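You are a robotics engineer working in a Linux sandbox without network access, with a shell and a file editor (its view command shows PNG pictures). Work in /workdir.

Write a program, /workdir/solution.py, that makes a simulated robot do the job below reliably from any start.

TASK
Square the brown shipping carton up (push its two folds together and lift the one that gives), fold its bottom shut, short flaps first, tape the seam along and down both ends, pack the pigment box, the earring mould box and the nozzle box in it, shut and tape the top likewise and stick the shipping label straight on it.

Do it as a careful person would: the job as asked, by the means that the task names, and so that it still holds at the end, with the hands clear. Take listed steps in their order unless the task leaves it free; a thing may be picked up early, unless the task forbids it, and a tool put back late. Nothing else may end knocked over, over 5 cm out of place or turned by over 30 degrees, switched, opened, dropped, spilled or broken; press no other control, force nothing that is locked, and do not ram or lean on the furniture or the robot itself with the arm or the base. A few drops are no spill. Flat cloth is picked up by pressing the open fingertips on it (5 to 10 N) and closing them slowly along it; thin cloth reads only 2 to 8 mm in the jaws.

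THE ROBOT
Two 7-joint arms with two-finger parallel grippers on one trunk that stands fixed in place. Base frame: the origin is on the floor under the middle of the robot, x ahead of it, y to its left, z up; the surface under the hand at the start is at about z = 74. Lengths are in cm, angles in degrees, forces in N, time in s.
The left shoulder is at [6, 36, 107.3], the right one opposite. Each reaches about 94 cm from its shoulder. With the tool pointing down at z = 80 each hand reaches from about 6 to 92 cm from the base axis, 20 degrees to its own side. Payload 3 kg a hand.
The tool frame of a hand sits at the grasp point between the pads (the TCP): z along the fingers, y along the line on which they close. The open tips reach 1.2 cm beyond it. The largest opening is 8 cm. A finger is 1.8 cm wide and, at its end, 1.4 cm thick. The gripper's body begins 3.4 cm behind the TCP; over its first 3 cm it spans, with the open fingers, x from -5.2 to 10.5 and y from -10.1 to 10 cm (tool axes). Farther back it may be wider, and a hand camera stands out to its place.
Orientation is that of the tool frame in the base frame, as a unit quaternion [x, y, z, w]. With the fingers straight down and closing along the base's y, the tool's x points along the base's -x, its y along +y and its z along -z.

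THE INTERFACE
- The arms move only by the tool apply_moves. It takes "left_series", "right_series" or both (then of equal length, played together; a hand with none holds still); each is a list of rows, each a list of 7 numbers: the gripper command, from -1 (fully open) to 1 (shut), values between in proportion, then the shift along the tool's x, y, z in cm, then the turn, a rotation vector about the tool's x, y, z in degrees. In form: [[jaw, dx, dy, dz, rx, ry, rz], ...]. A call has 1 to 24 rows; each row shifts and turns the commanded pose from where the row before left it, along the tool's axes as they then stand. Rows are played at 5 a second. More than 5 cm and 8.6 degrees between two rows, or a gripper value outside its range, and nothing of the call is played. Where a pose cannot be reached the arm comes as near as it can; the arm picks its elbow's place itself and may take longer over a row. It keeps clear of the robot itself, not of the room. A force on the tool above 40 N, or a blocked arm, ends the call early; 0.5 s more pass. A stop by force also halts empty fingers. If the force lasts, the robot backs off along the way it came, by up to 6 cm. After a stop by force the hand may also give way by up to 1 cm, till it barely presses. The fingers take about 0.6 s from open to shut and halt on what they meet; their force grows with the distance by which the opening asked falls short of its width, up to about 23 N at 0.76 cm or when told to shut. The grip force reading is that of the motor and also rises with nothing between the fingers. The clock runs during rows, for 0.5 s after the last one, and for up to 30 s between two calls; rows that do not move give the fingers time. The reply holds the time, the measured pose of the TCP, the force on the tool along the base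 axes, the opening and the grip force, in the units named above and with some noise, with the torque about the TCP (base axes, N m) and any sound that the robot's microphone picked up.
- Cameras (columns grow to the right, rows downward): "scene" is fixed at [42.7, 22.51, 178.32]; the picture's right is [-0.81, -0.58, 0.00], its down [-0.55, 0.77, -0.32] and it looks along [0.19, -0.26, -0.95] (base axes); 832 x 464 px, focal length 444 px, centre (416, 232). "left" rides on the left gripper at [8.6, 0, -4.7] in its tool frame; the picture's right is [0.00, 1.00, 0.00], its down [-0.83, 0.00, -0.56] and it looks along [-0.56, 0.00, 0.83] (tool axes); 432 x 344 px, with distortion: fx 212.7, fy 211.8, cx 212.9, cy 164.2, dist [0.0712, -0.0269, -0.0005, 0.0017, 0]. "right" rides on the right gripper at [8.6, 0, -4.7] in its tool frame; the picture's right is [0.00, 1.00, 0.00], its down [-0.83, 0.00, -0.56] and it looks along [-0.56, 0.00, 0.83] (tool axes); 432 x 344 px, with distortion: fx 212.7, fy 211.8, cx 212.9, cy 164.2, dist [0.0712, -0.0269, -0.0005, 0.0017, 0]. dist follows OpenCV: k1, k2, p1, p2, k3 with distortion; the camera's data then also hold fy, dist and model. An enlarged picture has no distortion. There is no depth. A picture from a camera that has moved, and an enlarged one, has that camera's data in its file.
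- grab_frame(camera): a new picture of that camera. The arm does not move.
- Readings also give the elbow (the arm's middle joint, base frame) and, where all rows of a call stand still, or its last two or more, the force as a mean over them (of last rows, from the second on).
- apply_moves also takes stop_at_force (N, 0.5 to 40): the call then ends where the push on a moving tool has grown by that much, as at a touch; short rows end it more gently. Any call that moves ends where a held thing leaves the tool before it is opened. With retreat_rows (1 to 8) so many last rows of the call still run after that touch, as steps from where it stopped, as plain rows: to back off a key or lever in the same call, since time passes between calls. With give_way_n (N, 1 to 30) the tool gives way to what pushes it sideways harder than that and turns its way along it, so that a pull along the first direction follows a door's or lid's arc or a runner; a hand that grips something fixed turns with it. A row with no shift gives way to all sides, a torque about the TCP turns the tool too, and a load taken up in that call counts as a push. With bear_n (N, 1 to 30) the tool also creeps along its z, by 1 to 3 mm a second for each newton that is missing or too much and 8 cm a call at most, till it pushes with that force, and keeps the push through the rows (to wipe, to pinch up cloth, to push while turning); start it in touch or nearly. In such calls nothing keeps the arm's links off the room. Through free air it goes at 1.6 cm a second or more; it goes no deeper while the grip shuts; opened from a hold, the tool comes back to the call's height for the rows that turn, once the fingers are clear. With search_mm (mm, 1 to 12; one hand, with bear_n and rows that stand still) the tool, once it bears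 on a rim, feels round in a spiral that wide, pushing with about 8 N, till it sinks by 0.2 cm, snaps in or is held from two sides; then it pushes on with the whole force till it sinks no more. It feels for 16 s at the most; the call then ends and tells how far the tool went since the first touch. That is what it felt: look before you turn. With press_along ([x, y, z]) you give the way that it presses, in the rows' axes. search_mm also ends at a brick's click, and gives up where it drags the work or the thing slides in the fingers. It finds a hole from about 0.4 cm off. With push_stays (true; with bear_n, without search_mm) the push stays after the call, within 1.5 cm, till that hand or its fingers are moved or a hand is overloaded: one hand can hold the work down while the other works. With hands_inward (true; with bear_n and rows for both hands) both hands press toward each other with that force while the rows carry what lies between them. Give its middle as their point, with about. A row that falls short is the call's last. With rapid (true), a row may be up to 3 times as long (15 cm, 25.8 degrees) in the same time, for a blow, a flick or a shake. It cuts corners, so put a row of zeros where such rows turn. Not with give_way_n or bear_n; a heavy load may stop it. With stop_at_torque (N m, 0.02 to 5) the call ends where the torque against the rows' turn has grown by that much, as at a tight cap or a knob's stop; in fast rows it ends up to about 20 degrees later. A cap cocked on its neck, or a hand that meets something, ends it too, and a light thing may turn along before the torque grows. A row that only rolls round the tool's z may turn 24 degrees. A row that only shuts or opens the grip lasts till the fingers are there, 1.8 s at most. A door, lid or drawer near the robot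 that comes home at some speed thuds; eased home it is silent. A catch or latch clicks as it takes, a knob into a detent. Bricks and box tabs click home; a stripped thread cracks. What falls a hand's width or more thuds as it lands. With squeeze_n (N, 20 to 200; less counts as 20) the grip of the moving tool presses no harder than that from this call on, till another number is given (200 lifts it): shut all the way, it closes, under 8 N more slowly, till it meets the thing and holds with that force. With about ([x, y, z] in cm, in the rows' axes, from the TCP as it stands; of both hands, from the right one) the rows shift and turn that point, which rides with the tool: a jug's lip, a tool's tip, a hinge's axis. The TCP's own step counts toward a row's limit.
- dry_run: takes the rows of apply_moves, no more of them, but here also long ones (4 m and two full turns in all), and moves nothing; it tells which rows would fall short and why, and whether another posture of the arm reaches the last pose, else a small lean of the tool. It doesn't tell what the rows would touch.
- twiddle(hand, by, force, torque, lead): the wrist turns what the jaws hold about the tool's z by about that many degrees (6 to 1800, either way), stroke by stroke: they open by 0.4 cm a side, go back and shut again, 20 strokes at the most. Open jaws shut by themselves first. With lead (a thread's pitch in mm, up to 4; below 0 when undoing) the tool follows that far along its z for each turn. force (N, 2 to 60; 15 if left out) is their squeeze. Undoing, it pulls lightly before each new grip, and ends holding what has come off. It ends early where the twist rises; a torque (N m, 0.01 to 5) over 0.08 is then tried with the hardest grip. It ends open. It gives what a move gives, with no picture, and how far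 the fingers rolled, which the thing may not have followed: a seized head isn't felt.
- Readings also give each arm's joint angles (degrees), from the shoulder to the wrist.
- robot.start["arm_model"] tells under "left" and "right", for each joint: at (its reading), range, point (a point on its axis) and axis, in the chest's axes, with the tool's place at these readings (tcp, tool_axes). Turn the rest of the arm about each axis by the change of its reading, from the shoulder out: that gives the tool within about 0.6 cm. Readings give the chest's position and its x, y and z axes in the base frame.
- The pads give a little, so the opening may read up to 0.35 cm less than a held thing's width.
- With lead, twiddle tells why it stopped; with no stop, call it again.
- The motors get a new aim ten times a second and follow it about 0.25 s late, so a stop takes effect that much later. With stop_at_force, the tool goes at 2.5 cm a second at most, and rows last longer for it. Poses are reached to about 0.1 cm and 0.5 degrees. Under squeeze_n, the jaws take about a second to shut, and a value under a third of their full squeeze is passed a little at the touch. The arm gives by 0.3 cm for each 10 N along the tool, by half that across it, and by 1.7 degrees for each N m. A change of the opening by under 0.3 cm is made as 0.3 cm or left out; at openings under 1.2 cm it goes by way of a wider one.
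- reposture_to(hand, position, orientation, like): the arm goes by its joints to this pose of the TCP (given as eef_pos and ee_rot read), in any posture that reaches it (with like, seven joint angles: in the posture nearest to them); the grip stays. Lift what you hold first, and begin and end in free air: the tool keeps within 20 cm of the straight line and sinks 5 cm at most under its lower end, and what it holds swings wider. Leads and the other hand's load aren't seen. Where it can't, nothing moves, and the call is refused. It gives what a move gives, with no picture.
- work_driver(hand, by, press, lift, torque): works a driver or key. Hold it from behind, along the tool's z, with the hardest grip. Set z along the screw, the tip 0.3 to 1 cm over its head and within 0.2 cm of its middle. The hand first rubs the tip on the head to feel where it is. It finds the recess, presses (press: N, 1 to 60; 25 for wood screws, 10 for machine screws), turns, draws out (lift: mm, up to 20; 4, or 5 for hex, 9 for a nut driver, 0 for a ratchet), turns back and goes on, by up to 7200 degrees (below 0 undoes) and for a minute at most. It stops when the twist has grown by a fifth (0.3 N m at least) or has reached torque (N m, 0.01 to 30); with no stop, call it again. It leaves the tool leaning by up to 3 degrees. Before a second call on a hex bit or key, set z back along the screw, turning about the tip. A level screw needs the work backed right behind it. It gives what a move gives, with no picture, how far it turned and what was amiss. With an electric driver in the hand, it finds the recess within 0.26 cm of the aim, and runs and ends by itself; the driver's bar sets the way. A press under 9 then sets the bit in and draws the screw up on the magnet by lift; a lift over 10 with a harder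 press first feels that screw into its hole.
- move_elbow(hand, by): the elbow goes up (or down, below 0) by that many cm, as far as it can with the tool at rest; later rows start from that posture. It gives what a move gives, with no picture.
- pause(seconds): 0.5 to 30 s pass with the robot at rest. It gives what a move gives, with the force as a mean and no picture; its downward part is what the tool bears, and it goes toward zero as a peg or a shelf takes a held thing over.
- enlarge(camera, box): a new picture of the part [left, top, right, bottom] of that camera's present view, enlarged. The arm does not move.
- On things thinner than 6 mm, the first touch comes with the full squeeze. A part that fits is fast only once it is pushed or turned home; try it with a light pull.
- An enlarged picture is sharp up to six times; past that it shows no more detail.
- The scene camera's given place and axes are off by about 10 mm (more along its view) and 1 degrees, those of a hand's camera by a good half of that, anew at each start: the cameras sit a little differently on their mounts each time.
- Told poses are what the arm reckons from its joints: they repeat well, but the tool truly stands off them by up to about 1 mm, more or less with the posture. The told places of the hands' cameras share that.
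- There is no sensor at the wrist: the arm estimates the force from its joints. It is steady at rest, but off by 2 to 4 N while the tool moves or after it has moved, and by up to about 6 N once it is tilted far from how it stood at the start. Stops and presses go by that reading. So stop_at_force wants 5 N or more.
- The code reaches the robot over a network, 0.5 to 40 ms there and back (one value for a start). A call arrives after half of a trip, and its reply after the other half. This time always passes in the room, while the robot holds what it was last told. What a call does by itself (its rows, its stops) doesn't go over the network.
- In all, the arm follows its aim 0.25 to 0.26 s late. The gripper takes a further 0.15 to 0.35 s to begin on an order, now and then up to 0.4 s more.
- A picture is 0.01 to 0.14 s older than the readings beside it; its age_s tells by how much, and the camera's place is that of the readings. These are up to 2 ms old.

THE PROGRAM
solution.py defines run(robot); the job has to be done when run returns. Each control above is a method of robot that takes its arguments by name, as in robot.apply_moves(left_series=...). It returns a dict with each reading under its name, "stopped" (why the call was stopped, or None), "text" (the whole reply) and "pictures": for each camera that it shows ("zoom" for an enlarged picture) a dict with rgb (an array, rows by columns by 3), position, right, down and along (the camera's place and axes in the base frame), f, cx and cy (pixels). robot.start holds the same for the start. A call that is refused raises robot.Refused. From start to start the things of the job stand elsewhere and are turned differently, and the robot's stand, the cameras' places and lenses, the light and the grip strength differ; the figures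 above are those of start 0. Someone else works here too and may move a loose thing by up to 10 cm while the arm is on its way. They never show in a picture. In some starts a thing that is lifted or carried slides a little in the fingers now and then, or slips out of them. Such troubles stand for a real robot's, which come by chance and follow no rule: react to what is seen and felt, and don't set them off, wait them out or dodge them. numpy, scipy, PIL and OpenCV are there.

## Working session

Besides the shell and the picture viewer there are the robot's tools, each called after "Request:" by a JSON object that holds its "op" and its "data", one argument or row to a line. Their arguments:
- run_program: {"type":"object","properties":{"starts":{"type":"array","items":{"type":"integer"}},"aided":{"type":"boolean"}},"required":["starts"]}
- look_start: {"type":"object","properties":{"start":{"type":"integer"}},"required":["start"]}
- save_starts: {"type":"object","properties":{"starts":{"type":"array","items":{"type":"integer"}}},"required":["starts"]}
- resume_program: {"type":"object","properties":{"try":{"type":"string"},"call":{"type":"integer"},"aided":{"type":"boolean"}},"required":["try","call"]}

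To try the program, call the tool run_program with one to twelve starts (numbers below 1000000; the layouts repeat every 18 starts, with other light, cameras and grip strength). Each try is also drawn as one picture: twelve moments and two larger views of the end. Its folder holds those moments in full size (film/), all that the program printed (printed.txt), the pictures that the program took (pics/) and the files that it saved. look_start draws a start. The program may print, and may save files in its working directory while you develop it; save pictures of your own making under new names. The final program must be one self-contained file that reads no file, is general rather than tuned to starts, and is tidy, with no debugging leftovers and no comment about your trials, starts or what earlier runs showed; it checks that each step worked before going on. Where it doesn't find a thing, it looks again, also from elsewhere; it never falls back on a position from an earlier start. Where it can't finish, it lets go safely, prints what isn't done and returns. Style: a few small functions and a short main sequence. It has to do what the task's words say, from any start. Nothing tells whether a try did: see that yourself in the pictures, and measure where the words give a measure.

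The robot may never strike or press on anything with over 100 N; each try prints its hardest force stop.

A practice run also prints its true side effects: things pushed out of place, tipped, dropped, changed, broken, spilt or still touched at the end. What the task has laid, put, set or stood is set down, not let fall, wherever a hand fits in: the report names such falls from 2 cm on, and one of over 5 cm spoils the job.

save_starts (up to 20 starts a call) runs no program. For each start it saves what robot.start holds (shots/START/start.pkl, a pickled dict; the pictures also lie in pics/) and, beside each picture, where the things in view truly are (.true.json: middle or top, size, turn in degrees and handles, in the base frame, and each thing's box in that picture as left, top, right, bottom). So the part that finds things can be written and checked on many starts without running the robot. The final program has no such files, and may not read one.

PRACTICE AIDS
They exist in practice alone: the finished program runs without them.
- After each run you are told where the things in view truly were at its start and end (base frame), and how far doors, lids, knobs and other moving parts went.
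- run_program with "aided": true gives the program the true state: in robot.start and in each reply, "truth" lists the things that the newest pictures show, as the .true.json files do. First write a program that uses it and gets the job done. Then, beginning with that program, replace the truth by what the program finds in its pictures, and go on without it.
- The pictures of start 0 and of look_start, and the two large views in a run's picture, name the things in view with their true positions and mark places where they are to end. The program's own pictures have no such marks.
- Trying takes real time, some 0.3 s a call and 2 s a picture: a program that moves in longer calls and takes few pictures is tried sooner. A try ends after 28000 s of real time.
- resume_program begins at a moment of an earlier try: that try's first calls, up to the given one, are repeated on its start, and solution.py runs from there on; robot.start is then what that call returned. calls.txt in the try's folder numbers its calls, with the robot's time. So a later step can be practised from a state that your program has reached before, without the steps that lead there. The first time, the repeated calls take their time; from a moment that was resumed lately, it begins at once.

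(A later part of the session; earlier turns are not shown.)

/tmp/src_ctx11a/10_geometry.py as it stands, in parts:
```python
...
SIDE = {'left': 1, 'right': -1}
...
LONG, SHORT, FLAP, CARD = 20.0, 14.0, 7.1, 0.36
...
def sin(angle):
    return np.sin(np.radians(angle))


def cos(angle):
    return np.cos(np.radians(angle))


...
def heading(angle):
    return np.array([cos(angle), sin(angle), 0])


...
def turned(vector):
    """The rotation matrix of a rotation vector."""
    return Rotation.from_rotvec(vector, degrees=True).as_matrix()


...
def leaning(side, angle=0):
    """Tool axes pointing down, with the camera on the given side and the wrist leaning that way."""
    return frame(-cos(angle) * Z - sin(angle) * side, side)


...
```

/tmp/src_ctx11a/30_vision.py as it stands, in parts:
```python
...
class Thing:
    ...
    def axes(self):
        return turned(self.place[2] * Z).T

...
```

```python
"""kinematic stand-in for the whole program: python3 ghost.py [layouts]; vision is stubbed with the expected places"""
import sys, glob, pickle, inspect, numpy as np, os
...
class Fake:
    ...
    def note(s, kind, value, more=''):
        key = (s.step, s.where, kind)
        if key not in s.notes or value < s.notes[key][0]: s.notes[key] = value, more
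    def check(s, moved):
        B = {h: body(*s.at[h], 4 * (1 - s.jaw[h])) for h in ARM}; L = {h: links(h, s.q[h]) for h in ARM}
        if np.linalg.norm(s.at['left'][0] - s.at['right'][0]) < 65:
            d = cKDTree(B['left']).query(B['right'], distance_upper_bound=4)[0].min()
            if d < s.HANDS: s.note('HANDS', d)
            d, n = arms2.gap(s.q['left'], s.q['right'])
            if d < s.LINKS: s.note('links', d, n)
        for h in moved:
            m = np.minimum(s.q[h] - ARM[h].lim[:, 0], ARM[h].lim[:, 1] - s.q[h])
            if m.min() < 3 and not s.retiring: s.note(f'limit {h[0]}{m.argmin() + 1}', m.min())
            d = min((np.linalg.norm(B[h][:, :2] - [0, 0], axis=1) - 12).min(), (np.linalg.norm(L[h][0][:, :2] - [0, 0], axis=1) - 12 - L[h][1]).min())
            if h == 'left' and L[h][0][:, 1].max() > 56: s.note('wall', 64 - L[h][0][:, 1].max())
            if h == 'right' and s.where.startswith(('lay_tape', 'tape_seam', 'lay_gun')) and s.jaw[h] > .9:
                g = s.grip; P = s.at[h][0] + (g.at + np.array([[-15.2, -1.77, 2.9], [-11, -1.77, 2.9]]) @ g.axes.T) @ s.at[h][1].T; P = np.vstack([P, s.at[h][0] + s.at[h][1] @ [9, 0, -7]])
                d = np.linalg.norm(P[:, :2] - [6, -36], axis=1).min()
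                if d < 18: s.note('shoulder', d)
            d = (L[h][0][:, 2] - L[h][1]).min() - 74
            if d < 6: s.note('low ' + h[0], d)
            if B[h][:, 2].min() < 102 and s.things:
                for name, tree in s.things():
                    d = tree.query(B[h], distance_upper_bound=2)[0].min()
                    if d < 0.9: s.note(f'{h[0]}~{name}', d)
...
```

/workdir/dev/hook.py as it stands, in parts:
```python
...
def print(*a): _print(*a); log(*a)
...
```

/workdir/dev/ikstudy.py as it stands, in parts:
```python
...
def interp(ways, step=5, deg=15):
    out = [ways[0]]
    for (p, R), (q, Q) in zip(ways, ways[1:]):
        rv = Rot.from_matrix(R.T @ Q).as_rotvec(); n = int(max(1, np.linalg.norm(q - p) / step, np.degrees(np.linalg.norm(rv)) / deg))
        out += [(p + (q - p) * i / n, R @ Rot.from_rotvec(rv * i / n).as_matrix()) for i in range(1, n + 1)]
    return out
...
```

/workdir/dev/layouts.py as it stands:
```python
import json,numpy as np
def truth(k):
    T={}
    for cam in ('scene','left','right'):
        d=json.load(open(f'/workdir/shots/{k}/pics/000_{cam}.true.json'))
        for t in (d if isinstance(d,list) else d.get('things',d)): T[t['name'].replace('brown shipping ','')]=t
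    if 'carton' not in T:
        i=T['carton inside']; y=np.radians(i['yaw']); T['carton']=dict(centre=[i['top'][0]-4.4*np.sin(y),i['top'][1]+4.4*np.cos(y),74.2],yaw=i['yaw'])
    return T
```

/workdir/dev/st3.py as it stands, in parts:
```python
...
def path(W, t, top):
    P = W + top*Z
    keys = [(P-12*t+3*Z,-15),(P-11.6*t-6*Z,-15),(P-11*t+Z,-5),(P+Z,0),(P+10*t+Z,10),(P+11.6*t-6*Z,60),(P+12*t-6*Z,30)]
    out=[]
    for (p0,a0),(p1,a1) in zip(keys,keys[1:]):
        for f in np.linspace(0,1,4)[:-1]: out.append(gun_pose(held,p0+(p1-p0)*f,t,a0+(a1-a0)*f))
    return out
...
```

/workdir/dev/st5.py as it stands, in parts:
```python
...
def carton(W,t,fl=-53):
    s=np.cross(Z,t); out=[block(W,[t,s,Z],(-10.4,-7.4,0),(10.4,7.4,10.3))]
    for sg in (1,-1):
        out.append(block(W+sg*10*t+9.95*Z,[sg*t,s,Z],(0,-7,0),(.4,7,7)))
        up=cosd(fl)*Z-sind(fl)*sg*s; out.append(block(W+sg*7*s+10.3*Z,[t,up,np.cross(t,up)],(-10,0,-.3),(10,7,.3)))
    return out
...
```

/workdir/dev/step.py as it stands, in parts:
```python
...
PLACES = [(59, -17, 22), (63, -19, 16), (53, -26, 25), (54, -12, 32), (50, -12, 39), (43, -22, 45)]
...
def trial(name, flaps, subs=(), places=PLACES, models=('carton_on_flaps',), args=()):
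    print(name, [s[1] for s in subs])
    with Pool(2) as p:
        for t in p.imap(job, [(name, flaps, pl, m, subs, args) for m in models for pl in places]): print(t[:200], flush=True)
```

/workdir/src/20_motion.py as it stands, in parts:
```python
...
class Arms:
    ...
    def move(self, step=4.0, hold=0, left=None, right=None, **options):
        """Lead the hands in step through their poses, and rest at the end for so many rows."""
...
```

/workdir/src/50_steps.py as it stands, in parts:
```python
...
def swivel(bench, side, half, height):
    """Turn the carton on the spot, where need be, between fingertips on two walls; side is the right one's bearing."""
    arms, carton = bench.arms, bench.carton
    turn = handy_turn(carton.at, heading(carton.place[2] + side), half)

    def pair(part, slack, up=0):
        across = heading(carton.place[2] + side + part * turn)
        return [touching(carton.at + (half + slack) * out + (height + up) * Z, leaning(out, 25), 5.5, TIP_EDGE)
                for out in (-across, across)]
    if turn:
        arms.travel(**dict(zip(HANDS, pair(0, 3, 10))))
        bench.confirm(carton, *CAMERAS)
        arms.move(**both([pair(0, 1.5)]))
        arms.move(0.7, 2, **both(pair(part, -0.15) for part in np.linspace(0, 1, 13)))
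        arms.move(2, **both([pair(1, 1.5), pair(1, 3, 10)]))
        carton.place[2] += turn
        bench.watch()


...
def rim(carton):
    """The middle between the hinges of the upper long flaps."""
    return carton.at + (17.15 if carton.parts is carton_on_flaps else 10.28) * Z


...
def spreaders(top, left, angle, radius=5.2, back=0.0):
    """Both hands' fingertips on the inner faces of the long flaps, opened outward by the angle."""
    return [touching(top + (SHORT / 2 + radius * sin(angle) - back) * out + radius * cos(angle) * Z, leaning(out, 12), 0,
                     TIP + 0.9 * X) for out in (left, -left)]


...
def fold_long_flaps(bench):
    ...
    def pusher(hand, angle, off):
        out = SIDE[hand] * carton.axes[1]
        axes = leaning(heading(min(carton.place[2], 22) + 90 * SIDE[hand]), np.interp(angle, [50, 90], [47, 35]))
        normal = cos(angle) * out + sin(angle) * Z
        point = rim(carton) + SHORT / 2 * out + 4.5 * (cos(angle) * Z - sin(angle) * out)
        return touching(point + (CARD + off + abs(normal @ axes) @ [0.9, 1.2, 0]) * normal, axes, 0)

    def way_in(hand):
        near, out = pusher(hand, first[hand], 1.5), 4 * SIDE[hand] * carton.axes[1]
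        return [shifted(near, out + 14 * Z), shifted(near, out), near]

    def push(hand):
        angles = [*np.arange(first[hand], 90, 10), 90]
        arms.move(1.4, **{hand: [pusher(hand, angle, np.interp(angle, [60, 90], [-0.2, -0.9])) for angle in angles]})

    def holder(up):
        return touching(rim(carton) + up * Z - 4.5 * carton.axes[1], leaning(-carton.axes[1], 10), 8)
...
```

```bash
cd /workdir/dev; cat > s1.py <<'E'
from step import *
A="axes = leaning(heading(min(carton.place[2], 22) + 90 * SIDE[hand]), np.interp(angle, [50, 90], [47, 35]))"
H="leaning(-carton.axes[1], 10), 8)"
for hl, head, l0, l1 in ((22, 'min(carton.place[2], 22) + 90 * SIDE[hand]', 47, 35), (22, 'carton.place[2] + 90 * SIDE[hand]', 35, 35), (22, 'carton.place[2] - 20 + 90 * SIDE[hand]', 40, 35), (22, 'carton.place[2] - 30 + 90 * SIDE[hand]', 45, 38)):
    trial('fold_long_flaps', [-53,65,-53,65], [(A, f"axes = leaning(heading({head}), np.interp(angle, [50, 90], [{l0}, {l1}]))"), (H, f"leaning(-carton.axes[1], {hl}), 8)")], models=('carton_on_flaps', 'carton_on_bottom'))
E
python3 - <<'E'
s=open('ghost.py').read()
s=s.replace("            if m.min() < 3 and","            if s.LINKS > 5 and not s.retiring: s.note('j6' + h[0], round(s.q[h][5]), s.q[h].round().astype(int)[[0, 1, 2, 4]].tolist() if s.q[h][5] < 25 else '')\n            if m.min() < 3 and")
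open('ghost.py','w').write(s)
E
time OMP_NUM_THREADS=1 python3 s1.py | sed 's/axes = leaning//; s/carton.place\[2\]/yaw/g'
```

```text
fold_long_flaps ['(heading(min(yaw, 22) + 90 * SIDE[hand]), np.interp(angle, [50, 90], [47, 35]))', 'leaning(-carton.axes[1], 22), 8)']
  (59, -17, 22) flap HANDS 3.2 @push268; j6l 11.0 @push268 [33, 27, 14, 83]; j6r 51.0 @fold277; links 4.7 @push268 hub-bar
  (63, -19, 16) flap HANDS 3.2 @push268; j6l 16.0 @fold274 [15, 29, 26, 78]; j6r 52.0 @fold277; links 5.6 @push268 hub-bar
  (53, -26, 25) flap HANDS 3.3 @push268; j6l 4.0 @push268 [38, 24, 19, 107]; j6r 52.0 @fold277; links 6.0 @push268 hub-bar
  (54, -12, 32) flap HANDS 3.2 @push268; j6l 12.0 @push268 [43, 20, 5, 83]; j6r 51.0 @fold277; links 3.1 @push268 hub-bar
  (50, -12, 39) flap HANDS 3.0 @push268; j6l 8.0 @push268 [46, 18, 6, 81]; j6r 52.0 @fold277; links 2.7 @push268 hub-bar
  (43, -22, 45) flap HANDS 2.9 @push268; j6l 0.0 @fold272 [51, -10, 21, 93]; j6r 53.0 @fold277; links 4.0 @push268 hub-bar
  (59, -17, 22) bott HANDS 3.2 @push268; j6l 10.0 @fold282 [37, 35, 11, 88]; j6r 44.0 @fold277; links 2.6 @push268 hub-bar
  (63, -19, 16) bott HANDS 3.2 @push268; j6l 14.0 @fold274 [15, 38, 27, 88]; j6r 45.0 @fold277; links 4.2 @push268 hub-bar
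  (53, -26, 25) bott HANDS 3.3 @push268; j6l 6.0 @fold272 [28, 11, 27, 99]; j6r 45.0 @fold277; links 4.2 @push268 hub-bar
  (54, -12, 32) bott HANDS 3.2 @push268; j6l 12.0 @push268 [51, 31, -3, 86]; j6r 44.0 @fold277; links 0.7 @push268 hub-bar
  (50, -12, 39) bott HANDS 3.0 @push268; j6l 11.0 @push268 [57, 28, -6, 96]; j6r 44.0 @fold277; links 0.2 @push268 hub-bar
  (43, -22, 45) bott HANDS 2.9 @push268; j6l 0.0 @fold272 [51, -8, 20, 104]; j6r 44.0 @fold277; limit l5 2.1 @fold274; links 3.7 @push268 hub-bar
fold_long_flaps ['(heading(yaw + 90 * SIDE[hand]), np.interp(angle, [50, 90], [35, 35]))', 'leaning(-carton.axes[1], 22), 8)']
  (59, -17, 22) flap HANDS 3.2 @push268; j6l 10.0 @fold274 [19, 16, 23, 66]; j6r 51.0 @fold277; links 6.6 @push268 hub-bar
  (63, -19, 16) flap HANDS 3.2 @push268; j6l 16.0 @fold274 [12, 24, 26, 47]; j6r 52.0 @fold277; links 6.9 @push268 hub-bar
  (53, -26, 25) flap HANDS 3.2 @push268; j6l -4.0 @fold274 [20, 21, 34, 40]; j6r 52.0 @fold277; links 7.0 @push268 l7-hub
  (54, -12, 32) flap HANDS 3.2 @push268; j6l 3.0 @fold274 [36, 12, 14, 89]; j6r 51.0 @fold277; links 5.9 @push268 hub-bar
  (50, -12, 39) flap HANDS 3.2 @push268; j6l -6.0 @push268 [44, 9, 14, 101]; j6r 52.0 @fold277; links 7.0 @fold277 hub-bar
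  (43, -22, 45) flap HANDS 3.2 @push268; j6l -12.0 @fold274 [-54, -16, 118, -5]; j6r 53.0 @fold277; links 7.0 @push268 l7-hub
  (59, -17, 22) bott HANDS 3.2 @push268; j6l 4.0 @fold274 [16, 28, 28, 83]; j6r 44.0 @fold277; links 4.3 @push268 hub-bar
  (63, -19, 16) bott HANDS 3.2 @push268; j6l 9.0 @fold274 [10, 34, 29, 52]; j6r 45.0 @fold277; links 5.5 @push268 hub-hub
  (53, -26, 25) bott HANDS 3.2 @push268; j6l -14.0 @fold274 [16, 34, 39, 39]; j6r 45.0 @fold277; links 7.0 @push268 l7-hub
  (54, -12, 32) bott HANDS 3.2 @push268; j6l 3.0 @push268 [44, 19, 6, 101]; j6r 44.0 @fold277; links 1.0 @push268 hub-bar
  (50, -12, 39) bott HANDS 3.2 @push268; j6l -4.0 @fold274 [45, -2, 13, 93]; j6r 44.0 @fold277; links 1.8 @push268 hub-bar
  (43, -22, 45) bott HANDS 3.2 @push268; j6l -22.0 @fold274 [-72, -28, 134, -13]; j6r 44.0 @fold277; links 7.2 @push268 l7-hub
fold_long_flaps ['(heading(yaw - 20 + 90 * SIDE[hand]), np.interp(angle, [50, 90], [40, 35]))', 'leaning(-carton.axes[1], 22), 8)']
  (59, -17, 22) flap HANDS 3.0 @push268; j6l 27.0 @fold274; j6r 47.0 @push268; links 4.7 @push268 hub-hub
  (63, -19, 16) flap HANDS 3.0 @push268; j6l 32.0 @fold274; j6r 46.0 @push268; links 5.3 @push268 hub-hub
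  (53, -26, 25) flap HANDS 3.0 @push268; j6l 14.0 @fold274 [22, 20, 29, 73]; j6r 52.0 @fold277; links 7.2 @push268 hub-bar
  (54, -12, 32) flap HANDS 3.0 @push268; j6l 19.0 @push268 [38, 19, 7, 65]; j6r 49.0 @push268; links 3.6 @push268 hub-bar
  (50, -12, 39) flap HANDS 3.0 @push268; j6l 10.0 @push268 [44, 17, 7, 72]; j6r 51.0 @push268; links 3.7 @push268 hub-bar
  (43, -22, 45) flap HANDS 3.0 @push268; j6l -5.0 @fold274 [52, 0, 21, 99]; j6r 53.0 @fold277; links 7.2 @push268 hub-bar
  (59, -17, 22) bott HANDS 3.0 @push268; j6l 23.0 @fold274 [21, 31, 19, 71]; j6r 41.0 @push268; links 3.2 @push268 hub-hub
  (63, -19, 16) bott HANDS 3.0 @push268; j6l 28.0 @fold274; j6r 40.0 @push268; links 4.1 @push268 hub-hub
  (53, -26, 25) bott HANDS 3.0 @push268; j6l 9.0 @fold274 [21, 31, 32, 85]; j6r 45.0 @fold277; links 5.9 @push268 hub-bar
  (54, -12, 32) bott HANDS 3.0 @push268; j6l 16.0 @push268 [39, 29, 7, 76]; j6r 42.0 @push268; links 1.3 @push268 hub-hub
  (50, -12, 39) bott HANDS 3.0 @push268; j6l 10.0 @push268 [49, 28, 2, 91]; j6r 44.0 @fold277; links 0.4 @push268 hub-bar
  (43, -22, 45) bott HANDS 3.0 @push268; j6l -5.0 @fold272 [51, 0, 21, 98]; j6r 44.0 @fold277; links 4.6 @push268 hub-bar
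fold_long_flaps ['(heading(yaw - 30 + 90 * SIDE[hand]), np.interp(angle, [50, 90], [45, 38]))', 'leaning(-carton.axes[1], 22), 8)']
  (59, -17, 22) flap HANDS 2.5 @push268; j6l 36.0 @push268; j6r 42.0 @push268; links 4.3 @push268 hub-hub
  (63, -19, 16) flap HANDS 2.5 @push268; j6l 43.0 @fold274; j6r 40.0 @push268; links 5.2 @push268 hub-hub
  (53, -26, 25) flap HANDS 2.5 @push268; j6l 24.0 @fold274 [24, 25, 26, 70]; j6r 49.0 @push268; links 6.0 @push268 hub-bar
  (54, -12, 32) flap HANDS 2.5 @push268; j6l 27.0 @push268; j6r 44.0 @push268; links 3.1 @push268 hub-hub
  (50, -12, 39) flap HANDS 2.5 @push268; j6l 19.0 @push268 [41, 17, 7, 77]; j6r 47.0 @push268; links 2.8 @push268 hub-bar
  (43, -22, 45) flap HANDS 2.5 @push268; j6l 6.0 @fold274 [46, -2, 22, 114]; j6r 53.0 @fold277; links 4.1 @push268 hub-bar
  (59, -17, 22) bott HANDS 2.5 @push268; j6l 32.0 @push268; j6r 37.0 @push268; links 3.0 @push268 hub-hub
  (63, -19, 16) bott HANDS 2.5 @push268; j6l 38.0 @fold274; j6r 35.0 @push268; links 4.1 @push268 hub-hub
  (53, -26, 25) bott HANDS 2.5 @push268; j6l 21.0 @fold274 [24, 35, 26, 77]; j6r 44.0 @push268; links 4.9 @push268 hub-bar
  (54, -12, 32) bott HANDS 2.5 @push268; j6l 24.0 @push268 [37, 31, 7, 74]; j6r 38.0 @push268; links 1.2 @push268 hub-hub
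  (50, -12, 39) bott HANDS 2.5 @push268; j6l 18.0 @push268 [43, 27, 5, 89]; j6r 41.0 @push268; links 0.4 @push268 hub-hub
  (43, -22, 45) bott HANDS 2.5 @push268; j6l 6.0 @fold272 [47, -6, 21, 100]; j6r 44.0 @fold277; links 2.2 @push268 hub-bar
real	0m14.268s
user	0m26.062s
sys	0m0.225s
```

```bash
cd /workdir; python3 - <<'E'
import sys; sys.path.insert(0,'dev'); from ed import sub
sub('50','leaning(out, 12), 0,','leaning(out, 21), 0,')
sub('50','spreaders(top, left, 0, radius, 1) for radius in (10, 5.2)','spreaders(top, left, 0, radius, 1.5) for radius in (10, 5.2)')
sub('50','''        axes = leaning(heading(min(carton.place[2], 22) + 90 * SIDE[hand]), np.interp(angle, [50, 90], [47, 35]))
        normal = cos(angle) * out + sin(angle) * Z
        point = rim(carton) + SHORT / 2 * out + 4.5 *''','''        axes, normal = leaning(turned(-15 * (hand == 'left') * Z) @ out, 35), cos(angle) * out + sin(angle) * Z
        point = rim(carton) + SHORT / 2 * out + 4.3 *''')
sub('50','[-0.2, -0.9]','[-0.2, -0.6]')
sub('50','leaning(-carton.axes[1], 10), 8)','leaning(-carton.axes[1], 22), 8)')
E
cd dev; cat > s1.py <<'E'
from step import *
M=[("- 4.5 * carton.axes[1], leaning(-carton.axes[1], 22), 8)", "+ 4.5 * carton.axes[1], leaning(carton.axes[1], 22), 8)"),
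("left=way_in('left')[0], right=holder(12)","right=way_in('right')[0], left=holder(12)"),("left=way_in('left')[1:]","right=way_in('right')[1:]"),
("right=holder(5)","left=holder(5)"),("right=holder(-0.8)","left=holder(-0.8)"),
("""    push('left')
    arms.move(right=[holder(12), *way_in('right')])
    push('right')""","""    push('right')
    arms.move(left=[holder(12), *way_in('left')])
    push('left')""")]
import step; step.print=print
for m in ([], M):
  for off in (15, 22):
    print('mirror' if m else 'plain', off)
    trial('fold_long_flaps', [-53,65,-53,65], m + [("-15 * (hand == 'left')", f"-{off} * (hand == 'left')")], models=('carton_on_flaps', 'carton_on_bottom'))
E
time OMP_NUM_THREADS=1 python3 s1.py | grep -v "^fold"
```

```text
plain 15
  (59, -17, 22) flap HANDS 3.2 @push267; j6l 22.0 @fold273 [19, 17, 20, 59]; j6r 51.0 @fold276; links 5.4 @push267 hub-bar
  (63, -19, 16) flap HANDS 3.2 @push267; j6l 28.0 @fold273; j6r 52.0 @fold276; links 6.0 @push267 hub-hub
  (53, -26, 25) flap HANDS 3.2 @push267; j6l 9.0 @fold273 [22, 20, 31, 56]; j6r 52.0 @fold276; links 7.2 @push267 l7-hub
  (54, -12, 32) flap HANDS 3.2 @push267; j6l 14.0 @fold273 [33, 11, 12, 78]; j6r 51.0 @fold276; links 4.2 @push267 hub-bar
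  (50, -12, 39) flap HANDS 3.2 @push267; j6l 6.0 @fold273 [40, 8, 14, 94]; j6r 52.0 @fold276; links 4.8 @push267 hub-bar
  (43, -22, 45) flap HANDS 3.2 @push267; j6l -17.0 @fold273 [39, 10, 29, 33]; j6r 53.0 @fold276; links 7.0 @push267 l7-hub
  (59, -17, 22) bott HANDS 3.2 @push267; j6l 16.0 @fold273 [21, 31, 20, 63]; j6r 44.0 @fold276; links 3.8 @push267 hub-hub
  (63, -19, 16) bott HANDS 3.2 @push267; j6l 22.0 @fold273 [10, 34, 25, 46]; j6r 45.0 @fold276; links 4.8 @push267 hub-hub
  (53, -26, 25) bott HANDS 3.2 @push267; j6l 0.0 @fold273 [18, 32, 37, 65]; j6r 45.0 @fold276; links 7.0 @push267 l7-hub
  (54, -12, 32) bott HANDS 3.2 @push267; j6l 11.0 @push267 [39, 30, 9, 77]; j6r 44.0 @fold276; links 1.5 @push267 hub-bar
  (50, -12, 39) bott HANDS 3.2 @push267; j6l 6.0 @push267 [46, 15, 7, 105]; j6r 44.0 @fold276; links 0.4 @push267 hub-bar
  (43, -22, 45) bott HANDS 3.2 @push267; j6l -28.0 @fold273 [39, 25, 28, 27]; j6r 44.0 @fold276; links 7.0 @push267 l7-hub
plain 22
  (59, -17, 22) flap HANDS 3.1 @push267; j6l 27.0 @fold273; j6r 51.0 @fold276; links 5.1 @push267 hub-bar
  (63, -19, 16) flap HANDS 3.1 @push267; j6l 34.0 @fold273; j6r 52.0 @fold276; links 5.6 @push267 hub-hub
  (53, -26, 25) flap HANDS 3.1 @push267; j6l 15.0 @fold273 [22, 20, 29, 55]; j6r 52.0 @fold276; links 7.2 @push267 l7-hub
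  (54, -12, 32) flap HANDS 3.1 @push267; j6l 19.0 @fold273 [31, 11, 12, 73]; j6r 51.0 @fold276; links 3.9 @push267 hub-bar
  (50, -12, 39) flap HANDS 3.1 @push267; j6l 11.0 @fold273 [38, 7, 13, 87]; j6r 52.0 @fold276; links 4.1 @push267 hub-bar
  (43, -22, 45) flap HANDS 3.1 @push267; j6l -7.0 @fold273 [45, 16, 25, 100]; j6r 53.0 @fold276; links 6.8 @push267 l7-hub
  (59, -17, 22) bott HANDS 3.1 @push267; j6l 22.0 @fold273 [17, 27, 21, 62]; j6r 44.0 @fold276; links 3.6 @push267 hub-hub
  (63, -19, 16) bott HANDS 3.1 @push267; j6l 28.0 @fold273; j6r 45.0 @fold276; links 4.6 @push267 hub-hub
  (53, -26, 25) bott HANDS 3.1 @push267; j6l 8.0 @fold273 [20, 31, 33, 62]; j6r 45.0 @fold276; links 6.6 @push267 hub-bar
  (54, -12, 32) bott HANDS 3.1 @push267; j6l 16.0 @push267 [37, 29, 9, 70]; j6r 44.0 @fold276; links 1.6 @push267 hub-hub
  (50, -12, 39) bott HANDS 3.1 @push267; j6l 9.0 @push267 [43, 27, 8, 87]; j6r 44.0 @fold276; links 0.7 @push267 hub-bar
  (43, -22, 45) bott HANDS 3.1 @push267; j6l -5.0 @fold273 [38, 4, 34, 77]; j6r 44.0 @fold276; links 5.3 @push267 hub-bar
mirror 15
  (59, -17, 22) flap HANDS 3.2 @push267; j6l 17.0 @fold278 [8, 24, 33, 44]; j6r 61.0 @push267; links 6.0 @fold278 l7-hub
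  (63, -19, 16) flap HANDS 3.2 @push267; j6l 24.0 @fold278 [-3, 29, 38, 31]; j6r 60.0 @push267; links 6.2 @fold278 l7-hub
  (53, -26, 25) flap HANDS 3.2 @push267; j6l 4.0 @fold278 [7, 24, 45, 39]; j6r 64.0 @push267; links 5.4 @fold278 l7-bar
  (54, -12, 32) flap HANDS 3.2 @push267; j6l 12.0 @fold278 [22, 11, 24, 76]; j6r 61.0 @push267; links 5.9 @fold278 l7-hub
  (50, -12, 39) flap HANDS 3.2 @push267; j6l 4.0 @push267 [38, 18, 15, 66]; j6r 63.0 @push267; links 5.7 @fold278 l7-bar
  (43, -22, 45) flap HANDS 3.2 @push267; j6l -16.0 @fold278 [44, 10, 24, 27]; j6r 66.0 @push267; links 5.2 @fold278 l7-bar
  (59, -17, 22) bott HANDS 3.2 @push267; j6l 6.0 @fold278 [-7, 34, 46, 41]; j6r 54.0 @push267; links 5.9 @fold278 l7-hub
  (63, -19, 16) bott HANDS 3.2 @push267; j6l 16.0 @fold278 [-5, 40, 41, 24]; j6r 54.0 @push267; links 6.0 @fold278 l7-hub
  (53, -26, 25) bott HANDS 3.2 @push267; j6l -6.0 @fold278 [5, 37, 44, 16]; j6r 56.0 @push267; links 5.8 @fold278 l7-bar
  (54, -12, 32) bott HANDS 3.2 @push267; j6l 1.0 @fold278 [5, 27, 42, 91]; j6r 54.0 @push267; links 5.8 @fold278 l7-hub
  (50, -12, 39) bott HANDS 3.2 @push267; j6l 2.0 @push267 [35, 19, 19, 89]; j6r 55.0 @push267; links 4.4 @push267 hub-bar
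  (43, -22, 45) bott HANDS 3.2 @push267; j6l -27.0 @fold278 [51, 22, 13, 14]; j6r 57.0 @push267; links 5.9 @fold278 l7-bar
mirror 22
  (59, -17, 22) flap HANDS 3.1 @push267; j6l 23.0 @fold276 [24, 32, 20, 0]; j6r 61.0 @push267; links 6.0 @fold278 l7-hub
  (63, -19, 16) flap HANDS 3.1 @push267; j6l 30.0 @fold278; j6r 60.0 @push267; links 6.2 @fold278 l7-hub
  (53, -26, 25) flap HANDS 3.1 @push267; j6l 10.0 @fold278 [5, 24, 45, 39]; j6r 64.0 @push267; links 5.4 @fold278 l7-bar
  (54, -12, 32) flap HANDS 3.1 @push267; j6l 14.0 @fold276 [24, 21, 20, -2]; j6r 61.0 @push267; links 5.9 @fold278 l7-hub
  (50, -12, 39) flap HANDS 3.1 @push267; j6l 9.0 @push267 [34, 18, 17, 64]; j6r 63.0 @push267; links 5.7 @fold278 l7-bar
  (43, -22, 45) flap HANDS 3.1 @push267; j6l -7.0 @fold278 [47, 16, 24, 99]; j6r 66.0 @push267; links 5.2 @fold278 l7-bar
  (59, -17, 22) bott HANDS 3.1 @push267; j6l 12.0 @fold278 [-7, 34, 44, 37]; j6r 54.0 @push267; links 5.9 @fold278 l7-hub
  (63, -19, 16) bott HANDS 3.1 @push267; j6l 22.0 @fold278 [-5, 41, 40, 21]; j6r 54.0 @push267; links 6.0 @fold278 l7-hub
  (53, -26, 25) bott HANDS 3.1 @push267; j6l -1.0 @fold278 [2, 38, 47, 17]; j6r 56.0 @push267; links 5.8 @fold278 l7-bar
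  (54, -12, 32) bott HANDS 3.1 @push267; j6l 6.0 @fold276 [27, 30, 15, -6]; j6r 54.0 @push267; links 5.8 @fold278 l7-hub
  (50, -12, 39) bott HANDS 3.1 @push267; j6l 2.0 @push267 [27, 30, 26, 79]; j6r 55.0 @push267; links 5.4 @push267 hub-bar
  (43, -22, 45) bott HANDS 3.1 @push267; j6l -6.0 @fold278 [30, 5, 42, 74]; j6r 57.0 @push267; links 5.9 @fold278 l7-bar
real	0m16.684s
user	0m31.461s
sys	0m0.308s
```

```bash
cd /workdir/dev; cat > s1.py <<'E'
from step import *
for y in (18, 10):
  P=[(x, yy, min(w, y)) for x, yy, w in PLACES]
  for off in (10, 20):
    print('off', off)
    trial('fold_long_flaps', [-53,65,-53,65], [("-15 * (hand == 'left')", f"-{off} * (hand == 'left')")], P, models=('carton_on_flaps', 'carton_on_bottom'))
E
time OMP_NUM_THREADS=1 python3 s1.py | grep -v "^fold"
```

```text
off 10
  (59, -17, 18) flap HANDS 3.4 @push267; j6l 21.0 @fold273 [21, 22, 19, 54]; j6r 49.0 @fold276; links 5.3 @push267 hub-bar
  (63, -19, 16) flap HANDS 3.4 @push267; j6l 24.0 @fold273 [11, 25, 25, 45]; j6r 52.0 @fold276; links 6.3 @push267 hub-bar
  (53, -26, 18) flap HANDS 3.4 @push267; j6l 12.0 @fold273 [20, 21, 29, 54]; j6r 50.0 @fold276; links 7.4 @push267 l7-hub
  (54, -12, 18) flap HANDS 3.4 @push267; j6l 21.0 @push267 [33, 22, 11, 57]; j6r 44.0 @fold276; links 3.0 @push267 hub-hub
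  (50, -12, 18) flap HANDS 3.4 @push267; j6l 18.0 @push267 [36, 18, 11, 62]; j6r 42.0 @fold276; links 2.5 @push267 hub-hub
  (43, -22, 18) flap HANDS 3.4 @push267; j6l 10.0 @fold273 [37, 12, 21, 76]; j6r 43.0 @fold276; links 5.6 @push267 hub-hub
  (59, -17, 18) bott HANDS 3.4 @push267; j6l 16.0 @fold273 [21, 31, 20, 62]; j6r 42.0 @fold276; links 3.6 @push267 hub-hub
  (63, -19, 16) bott HANDS 3.4 @push267; j6l 18.0 @fold273 [11, 34, 26, 48]; j6r 45.0 @fold276; links 5.1 @push267 hub-hub
  (53, -26, 18) bott HANDS 3.4 @push267; j6l 5.0 @fold273 [18, 32, 34, 61]; j6r 42.0 @fold276; links 6.7 @push267 hub-bar
  (54, -12, 18) bott HANDS 3.4 @push267; j6l 17.0 @push267 [34, 30, 11, 68]; j6r 37.0 @fold276; links 0.8 @push267 hub-hub
  (50, -12, 18) bott HANDS 3.4 @push267; j6l 15.0 @push267 [37, 27, 11, 76]; j6r 34.0 @fold276; links 0.1 @push267 hub-hub
  (43, -22, 18) bott HANDS 3.4 @push267; j6l 7.0 @fold273 [38, 23, 21, 98]; j6r 34.0 @fold276; links 2.7 @push267 hub-hub
off 20
  (59, -17, 18) flap HANDS 3.1 @push267; j6l 29.0 @fold273; j6r 49.0 @fold276; links 4.7 @push267 hub-hub
  (63, -19, 16) flap HANDS 3.1 @push267; j6l 32.0 @fold273; j6r 52.0 @fold276; links 5.7 @push267 hub-hub
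  (53, -26, 18) flap HANDS 3.1 @push267; j6l 20.0 @fold273 [20, 21, 28, 51]; j6r 50.0 @fold276; links 7.0 @push267 hub-bar
  (54, -12, 18) flap HANDS 3.1 @push267; j6l 29.0 @push267; j6r 44.0 @fold276; links 2.9 @push267 hub-hub
  (50, -12, 18) flap HANDS 3.1 @push267; j6l 26.0 @push267; j6r 42.0 @fold276; links 2.5 @push267 hub-hub
  (43, -22, 18) flap HANDS 3.1 @push267; j6l 17.0 @push267 [41, 23, 17, 53]; j6r 43.0 @fold276; links 4.7 @push267 hub-hub
  (59, -17, 18) bott HANDS 3.1 @push267; j6l 24.0 @fold273 [16, 28, 20, 59]; j6r 42.0 @fold276; links 3.3 @push267 hub-hub
  (63, -19, 16) bott HANDS 3.1 @push267; j6l 26.0 @fold273; j6r 45.0 @fold276; links 4.7 @push267 hub-hub
  (53, -26, 18) bott HANDS 3.1 @push267; j6l 14.0 @fold273 [19, 31, 30, 56]; j6r 42.0 @fold276; links 5.9 @push267 hub-hub
  (54, -12, 18) bott HANDS 3.1 @push267; j6l 24.0 @push267 [31, 31, 11, 60]; j6r 37.0 @fold276; links 1.1 @push267 hub-hub
  (50, -12, 18) bott HANDS 3.1 @push267; j6l 22.0 @push267 [34, 27, 11, 67]; j6r 34.0 @fold276; links 0.4 @push267 hub-hub
  (43, -22, 18) bott HANDS 3.1 @push267; j6l 14.0 @fold273 [35, 23, 21, 84]; j6r 34.0 @fold276; links 2.6 @push267 hub-hub
off 10
  (59, -17, 10) flap HANDS 3.4 @push267; j6l 29.0 @fold273; j6r 45.0 @fold276; links 4.3 @push267 hub-hub
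  (63, -19, 10) flap HANDS 3.4 @push267; j6l 30.0 @fold273; j6r 49.0 @fold276; links 5.5 @push267 hub-hub
  (53, -26, 10) flap HANDS 3.4 @push267; j6l 20.0 @fold273 [18, 23, 27, 49]; j6r 46.0 @fold276; links 6.7 @push267 hub-hub
  (54, -12, 10) flap HANDS 3.4 @push267; j6l 27.0 @push267; j6r 40.0 @fold276; links 2.5 @push267 hub-hub
  (50, -12, 10) flap HANDS 3.4 @push267; j6l 25.0 @push267; j6r 38.0 @fold276; links 2.1 @push267 hub-hub
  (43, -22, 10) flap HANDS 3.4 @push267; j6l 16.0 @push267 [41, 23, 17, 53]; j6r 40.0 @fold276; links 4.2 @push267 hub-hub
  (59, -17, 10) bott HANDS 3.4 @push267; j6l 23.0 @fold273 [18, 33, 19, 53]; j6r 38.0 @fold276; links 2.9 @push267 hub-hub
  (63, -19, 10) bott HANDS 3.4 @push267; j6l 24.0 @fold273 [10, 36, 25, 43]; j6r 42.0 @fold276; links 4.4 @push267 hub-hub
  (53, -26, 10) bott HANDS 3.4 @push267; j6l 14.0 @fold273 [18, 32, 29, 53]; j6r 39.0 @fold276; links 5.5 @push267 hub-hub
  (54, -12, 10) bott HANDS 3.4 @push267; j6l 23.0 @push267 [31, 30, 12, 60]; j6r 33.0 @fold276; links 0.7 @push267 hub-hub
  (50, -12, 10) bott HANDS 3.4 @push267; j6l 21.0 @push267 [34, 26, 12, 67]; j6r 30.0 @fold276; links 0.0 @push267 hub-hub
  (43, -22, 10) bott HANDS 3.4 @push267; j6l 12.0 @push267 [44, 32, 15, 66]; j6r 31.0 @fold276; links 2.1 @push267 hub-hub
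off 20
  (59, -17, 10) flap HANDS 3.1 @push267; j6l 37.0 @fold273; j6r 45.0 @fold276; links 4.1 @push267 hub-hub
  (63, -19, 10) flap HANDS 3.1 @push267; j6l 38.0 @fold273; j6r 49.0 @fold276; links 5.2 @push267 hub-hub
  (53, -26, 10) flap HANDS 3.1 @push267; j6l 28.0 @fold273; j6r 46.0 @fold276; links 5.9 @push267 hub-hub
  (54, -12, 10) flap HANDS 3.1 @push267; j6l 35.0 @push267; j6r 40.0 @fold276; links 2.6 @push267 hub-hub
  (50, -12, 10) flap HANDS 3.1 @push267; j6l 32.0 @push267; j6r 38.0 @fold276; links 2.3 @push267 hub-hub
  (43, -22, 10) flap HANDS 3.1 @push267; j6l 24.0 @push267 [38, 23, 18, 49]; j6r 40.0 @fold276; links 3.8 @push267 hub-hub
  (59, -17, 10) bott HANDS 3.1 @push267; j6l 31.0 @fold273; j6r 38.0 @fold276; links 2.8 @push267 hub-hub
  (63, -19, 10) bott HANDS 3.1 @push267; j6l 32.0 @fold273; j6r 42.0 @fold276; links 4.1 @push267 hub-hub
  (53, -26, 10) bott HANDS 3.1 @push267; j6l 22.0 @fold273 [18, 33, 27, 47]; j6r 39.0 @fold276; links 4.9 @push267 hub-hub
  (54, -12, 10) bott HANDS 3.1 @push267; j6l 30.0 @push267; j6r 33.0 @fold276; links 1.0 @push267 hub-hub
  (50, -12, 10) bott HANDS 3.1 @push267; j6l 28.0 @push267; j6r 30.0 @fold276; links 0.4 @push267 hub-hub
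  (43, -22, 10) bott HANDS 3.1 @push267; j6l 19.0 @push267 [40, 32, 16, 58]; j6r 31.0 @fold276; links 2.0 @push267 hub-hub
real	0m11.654s
user	0m21.558s
sys	0m0.220s
```

```bash
cd /workdir; sed -n '/^== 1 /,/^== 3 /p' runs/085_start10/log.txt | cut -c1-200; echo; sed -n '/^== 2 /,/^== 4 /p' runs/085_start1/log.txt | cut -c1-260; awk '$1>=70 && $1<=92' runs/085_start1/joints.txt
```

```text
== 1 square the carton up call 34 t 43
  L8 carton q0.85 [ 52 -30 -55   2] err [0.11 0.09 0.33] BW=178
   . 41 square_up:703 l[-10  15   4] r[  9 -10   0]
   . 42 square_up:704 l[-8 11  2] r[ 9 -7  1]
  L9 carton q0.96 [ 54 -33 -55  26] err [0.11 0.24 0.03] BW=153 LW=27 RW=27
Trying to square the carton up: the carton is not square
  L10 carton q0.97 [ 54 -33 -55  26] err [0.11 0.22 0.06] BW=153 LW=27 RW=27
  L11 carton q0.95 [ 54 -33 -55  27] err [0.1  0.2  0.13] BW=153 LW=27 RW=27
   . 72 square_up:703 l[-4  8  2] r[ 6 -6  3]
   . 73 square_up:704 l[-4  8  2] r[ 6 -6  3]
   . 74 square_up:705 l[-2  4  3] r[ 2 -4 13]
   . 75 square_up:705 l[-2  5 -2] r[-1 -4 12]
   . 76 square_up:706 r[-1 -2 11]
   . 78 square_up:708 r[-1  2  8]
  L12 carton q0.97 [ 54 -33 -55  91] err [ 0.1   0.18 -0.05] 
== 2 stand it up call 87 t 148
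  L13 carton q0.86 [ 54 -33 -55  91] err [ 0.02  0.17 -0.23] 
   . 93 swivel:742 l[-1  6 -3]
  L14 carton q0.97 [ 53 -33 -81  88] err [0.09 0.12 0.3 ] 
   . 103 reposture:269 l[ 0  4 -3]
   . 104 face_each_other:754 l[ 2  4 -2]
  L15 carton q0.95 [ 53 -33 -81  88] err [-0.04  0.1   0.36] 
   . 109 flip:767 l[-5 16  2] r[  5 -13  -2]
   . 110 flip:768 l[-2 12 -2] r[  2 -13  -2]
   . 111 flip:768 l[-1 13 -2] r[  2 -11  -2]
   . 112 flip:770 l[ 1 10  0] r[  2 -12  -2]
   . 113 flip:771 l[ 0 12  1] r[  2 -11   0]
   . 115 flip:773 r[ 2 -1 -4]
   . 116 travel:263  left hand out of reach, approached as far as the arm can: row 3 (row 3: joint 7 at its end (1 is at the shoulder); short by 0.5 cm and 5.0 degrees) right hand out of reach, approa
  L16 carton q0.98 [ 61 -36  90  90   1   2   0   1] err [ 0.12  0.22 -0.11] 
== 3 turn it lengthwise call 121 t 207

== 2 stand it up call 55 t 93
  L10 carton q0.86 [ 39 -29 -73  91] err [-0.07 -0.11 -0.03] 
   . 61 swivel:742 r[ 1 -4  2]
  L11 carton q0.96 [ 39 -28 -86  89] err [-0.11 -0.12 -0.33] 
  L12 carton q0.85 [ 39 -28 -86  89] err [-0.17 -0.06 -0.39] 
   . 76 flip:766 r[-3  0  3]
   . 77 flip:767 l[-3 10  3] r[ -2 -11   1]
   . 78 flip:768 l[-2  9 -3] r[ -3 -10   0]
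   . 79 flip:768 l[-1 11 -1] r[ -4 -10   1]
   . 80 flip:770 l[-1 10 -3] r[-3 -9  3]
   . 81 flip:771 l[-2 10  1] r[-3 -8  9]
   . 83 flip:773 r[-4  1  2]
   . 84 travel:263  right hand out of reach, approached as far as the arm can: row 8 (row 8: joint 2, 7 at its end (1 is at the shoulder); short by 0.6 cm and 6.0 degrees) stopped in row 9 (right hand): the arm was blocked; the commanded pose is now the measur
  L13 carton q0.91 [ 31 -22  74  90   1   0  -1   1] err [0.03 0.02 0.05] 
== 3 turn it lengthwise call 89 t 157
  L14 carton q0.83 [ 30 -22  74  89   0   0   0   1] err [-0.01  0.02  0.38] 
  L15 carton q0.93 [ 44 -22  43  89   3   1  -2  -2] err [ 0.08 -0.2   0.29] 
== 4 open the long bottom flaps out call 106 t 184
70 reposture:269 52 -4 -1 140 134 42 5 | 44 -45 -54 132 -24 81 -97 |
71 reposture:269 52 -4 -1 140 134 42 5 | -40 -2 -4 138 49 108 7 |
72 face_each_other:754 58 10 -7 138 141 52 -5 | -38 8 -2 141 50 98 -2 |
76 flip:766 58 30 -7 131 147 64 -13 | -39 27 1 138 51 86 -13 |
77 flip:767 58 31 -6 129 148 63 -12 | -38 26 2 140 53 85 -14 |
78 flip:768 48 18 -4 135 122 65 55 | -32 13 1 144 50 94 50 |
79 flip:768 41 20 -2 138 122 76 83 | -30 16 0 145 55 97 80 |
80 flip:770 42 27 -3 135 122 79 80 | -29 24 0 143 55 94 75 |
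81 flip:771 42 30 -3 134 123 80 78 | -31 26 2 142 55 92 74 |
82 flip:772 41 29 -3 135 122 80 78 | -31 27 2 141 54 93 75 |
83 flip:773 39 -1 -3 145 114 70 97 | -34 0 -1 144 52 110 93 |
84 travel:263 126 -34 -68 132 125 -8 117 | -129 -95 59 147 87 167 119 |
85 reposture:269 24 -8 16 122 14 62 -73 | -129 -95 59 147 87 167 119 |
86 reposture:269 24 -8 16 122 14 62 -73 | 46 -47 -48 138 -23 80 -94 |
90 travel:263 24 -9 16 122 14 62 -73 | 43 -39 -21 156 -15 61 -40 |
```

```bash
cd /workdir; sed -n '/^== 12 /,/^== 16 /p' runs/085_start3/log.txt | cut -c1-200; echo; sed -n '/^== 19 /,$p' runs/085_start3/log.txt | cut -c1-200
```

```text
== 12 pack the pigment box call 250 t 456
  inside pigment scene 0.0
  L32 pigment q0.83 [ 71  -5 -61] err [ 0.65 -0.52  0.72] 
  L33 pigment q0.97 [ 70  -4 -62] err [ 0.07 -0.14 -0.22] 
  L34 carton q0.83 [ 62 -21  18  92 -54   1 -51   0] err [ 0.28  0.13 -0.18] BTF=-53 FTF=-52
   . 268 lower_into:1137 r[ 0 -2 14]
  inside pigment right 47.3
  L35 carton q0.89 [ 62 -21  18  91 -53   2 -51   1] err [ 0.38  0.14 -0.06] BTF=-53 FTF=-52
== 13 pack the earring mould box call 278 t 509
  inside earring scene 0.0
  L36 earring q0.89 [ 83 -19  75] err [ 0.25 -0.14 -0.72] 
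  L37 carton q0.96 [ 62 -21  18  92 -54   1 -52   0] err [0.32 0.05 0.08] BTF=-53 FTF=-52
  L38 carton q0.92 [ 61 -11  16  91 -53   2 -51   1] err [ 0.3   0.09 -0.75] BTF=-53 FTF=-52
  L39 earring q1.00 [ 83 -19  76] err [ 0.11  0.03 -0.06] 
Trying to pack the earring mould box: the earring mould box is not in the fingers
  L40 carton q0.91 [ 60 -10  20  91 -63   2 -51   1] err [ 0.23  0.1  -0.65] BTF=-64 FTF=-52
  inside earring scene 0.0
  L41 earring q0.87 [ 86 -13  74] err [ 0.27 -0.18  0.28] 
  L42 carton q0.97 [ 60 -10  20  91 -65   1 -52   0] err [ 0.17  0.04 -0.51] BTF=-64 FTF=-52
  L43 carton q0.90 [ 61 -41   5  92 -64   3 -51   3] err [ 0.45  0.04 -1.15] BTF=-64 FTF=-52
  L44 earring q1.00 [ 86 -12  75] err [ 0.05 -0.01  0.67] 
  L45 carton q0.89 [ 61 -41   6  92 -68   1 -51  -1] err [ 0.2   0.02 -0.33] BTF=-64 FTF=-52
   . 350 lower_into:1137 r[-3  1 12]
  inside earring right 33.7
  L46 carton q0.90 [ 61 -41   5  93 -64   3 -51   2] err [ 0.43  0.   -1.17] BTF=-64 FTF=-52
== 14 pack the nozzle box call 360 t 644
  inside nozzle  scene 0.0
  L47 nozzle  q0.94 [ 82  -4 -43] err [ 0.4  -0.07  2.29] 
   . 366 travel:263 l[ 1  4 -2]
  L48 nozzle  q1.00 [ 81  -4 -45] err [0.06 0.01 0.24] 
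  L49 carton q0.86 [ 61 -41   5  92 -64   1 -47   0] err [ 0.15 -0.02 -0.53] BTF=-64 FTF=-52
  inside nozzle  right 30.6
  L50 carton q0.89 [ 61 -41   5  92 -64   3 -52   3] err [ 0.41 -0.02 -1.21] BTF=-64 FTF=-52
== 15 bring the carton back call 388 t 691
  L51 carton q0.85 [ 61 -41   5  92 -65   1 -51   0] err [ 0.24 -0.1  -0.57] BTF=-64 FTF=-52
   . 395 bring:833 l[2 3 3]
  L52 carton q0.91 [ 61 -17  18  91 -63   2 -51   0] err [ 0.39  0.14 -0.1 ] BTF=-64 FTF=-52
== 16 fold the far top flap call 406 t 727

== 19 tape the top call 457 t 826
  L59 tape gu q1.00 [69 11 -7] err [ 0.24 -0.   -0.02] 
  L60 tape gu q0.95 [69 11 -7] err [ 0.08  0.   -0.07] 
  L61 grip q0.69 roller [-17.54  -3.28   5.54] true [-17.47  -3.31   5.69]
     roller 473 [14.11  0.07  8.04] F [ 1.4 -2.9 -8.5]
  L62 carton q0.91 [ 61 -17  17  92  44  81  49  82] err [ 0.26 -0.02 -0.73] BTF=43 FTF=51 RTF=87
     roller 476 [13.54  0.15 -4.24] F [ 2.7 -3.4 -8.9]
     roller 477 [13.56  0.17 -4.24] F [ 0.4 -3.2 -8. ]
     roller 478 [13.57  0.14 -4.23] F [ 0.8 -3.  -7.8]
     roller 479 [11.3  -0.04 -4.22] F [ 5.2 -3.5 -8.1]
     roller 480 [11.18 -0.07 -0.96] F [ 4.7 -4.  -9.1]
     roller 481 [6.22 0.04 1.22] F [ 3.  -3.5  4. ]
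     roller 482 [6.19 0.08 1.22] F [ 2.6 -3.7  4.4]
     roller 483 [6.28 0.04 1.24] F [ 3.2 -2.5  6.5]
     roller 484 [6.28 0.07 1.24] F [ 3.4 -2.5  5.3]
   . 485 lay_tape:1036  heard: rip, rip, rip
     roller 485 [-5.8   0.05  0.89] F [ 3.3 -4.8 -0.1]
     roller 486 [-9.56  0.07  1.  ] F [ 2.5 -4.8 -4.7]
     roller 487 [-12.39  -0.01  -1.51] F [ 1.3 -4.7 -8.5]
     roller 488 [-11.31   0.09  -1.73] F [-3.3 -4.9 -5.9]
   . 489 lay_tape:1040  heard: snap
     roller 489 [-11.04   0.06  -3.91] F [-3.1 -5.  -7.1]
   . 491 rise:258 r[ 2 -3 -8]
   . 492 travel:263 r[ 3 -1 -7]
   . 493 reposture:269 r[ 3 -3 -7]
Trying to tape the top: the tape tore too soon
   . 501 travel:263 l[2 4 0]
  L63 carton q0.90 [ 62 -18  23  90  74  84  64  85] err [ 0.29 -0.   -0.26] 
  L64 tape gu q1.00 [70 11 -8] err [ 0.26  0.04 -0.09] 
  L65 tape gu q0.93 [69 11 -8] err [ 0.04  0.01 -0.24] 
  L66 grip q0.71 roller [-17.49  -3.28   5.52] true [-17.5   -3.3    5.64]
     roller 522 [13.97 -0.16  8.05] F [ 0.8 -2.8 -8.8]
  L67 carton q0.96 [ 62 -18  22  93  85  86  81  85] err [ 0.34  0.   -1.07] 
     roller 525 [13.34 -0.1  -4.27] F [-0.3 -4.8 -8.5]
     roller 526 [13.34 -0.08 -4.24] F [ 0.1 -3.7 -8. ]
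     roller 527 [13.35 -0.08 -4.25] F [ 1.  -3.5 -8.8]
     roller 528 [11.33 -0.05 -4.24] F [ 4.8 -3.6 -8.4]
     roller 529 [11.25 -0.05 -0.95] F [ 3.1 -4.5 -9.1]
     roller 530 [6.42 0.14 1.24] F [ 2.  -3.9  4.2]
     roller 531 [6.4  0.15 1.24] F [ 1.9 -3.8  4.8]
     roller 532 [6.38 0.1  1.24] F [ 3.1 -3.7  4.8]
     roller 533 [6.41 0.06 1.24] F [ 3.  -4.6  4.3]
   . 534 lay_tape:1036  heard: rip, rip, rip, rip
     roller 534 [-5.81  0.02  0.77] F [ 2.8 -3.3 -3.1]
     roller 535 [-9.71  0.11  0.77] F [ 2.5 -3.2 -4.9]
     roller 536 [-12.34   0.09  -1.57] F [ 2.1 -2.9 -7.8]
     roller 537 [-11.28   0.15  -1.81] F [-5.  -5.  -5.3]
     roller 538 [-11.04   0.2   -4.08] F [-2.9 -4.6 -4.9]
   . 539 lay_tape:1044  heard: snap, rip
     roller 539 [-11.02   0.19  -4.89] F [-3.4 -4.9 -4.5]
     roller 540 [-10.93   0.17  -4.82] F [-2.2 -4.8 -7.7]
     roller 541 [-10.84   0.14  -4.84] F [-1.8 -3.3 -8.8]
   . 542 lay_tape:1044  heard: snap
     roller 542 [-10.88   0.14  -4.75] F [-3.  -5.4 -8. ]
     roller 543 [-15.9    0.15  -0.08] F [ 1.  -4.1 -7.9]
   . 545 rise:258 r[ 3 -2 -8]
   . 546 travel:263 r[ 2 -3 -9]
   . 547 reposture:269 r[ 1 -4 -9]
  L68 carton q0.93 [ 62 -18  23  90  83  89  85  89] err [ 0.34  0.03 -0.19] 
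== 20 put the tape gun back call 557 t 1038
  L69 tape gu q1.00 [70 11 -7] err [ 0.23  0.03 -0.3 ] 
== 21 take the label call 561 t 1046
  L70 label f q0.73 [72 28  4] err [0.85 0.1  0.32] 
  L71 label q0.48 [68 28  4] err [0.36 0.1  0.32] 
Trying to take the label: the label is not seen on the feeder
  L72 carton q0.92 [ 62 -18  23  90  82  89  85  89] err [ 0.33  0.03 -0.21] 
  L73 label f q0.73 [72 28  4] err [0.85 0.1  0.33] 
  L74 label q0.48 [68 28  4] err [0.36 0.1  0.33] 
Trying to take the label: the label is not seen on the feeder
FAILED take the label
```

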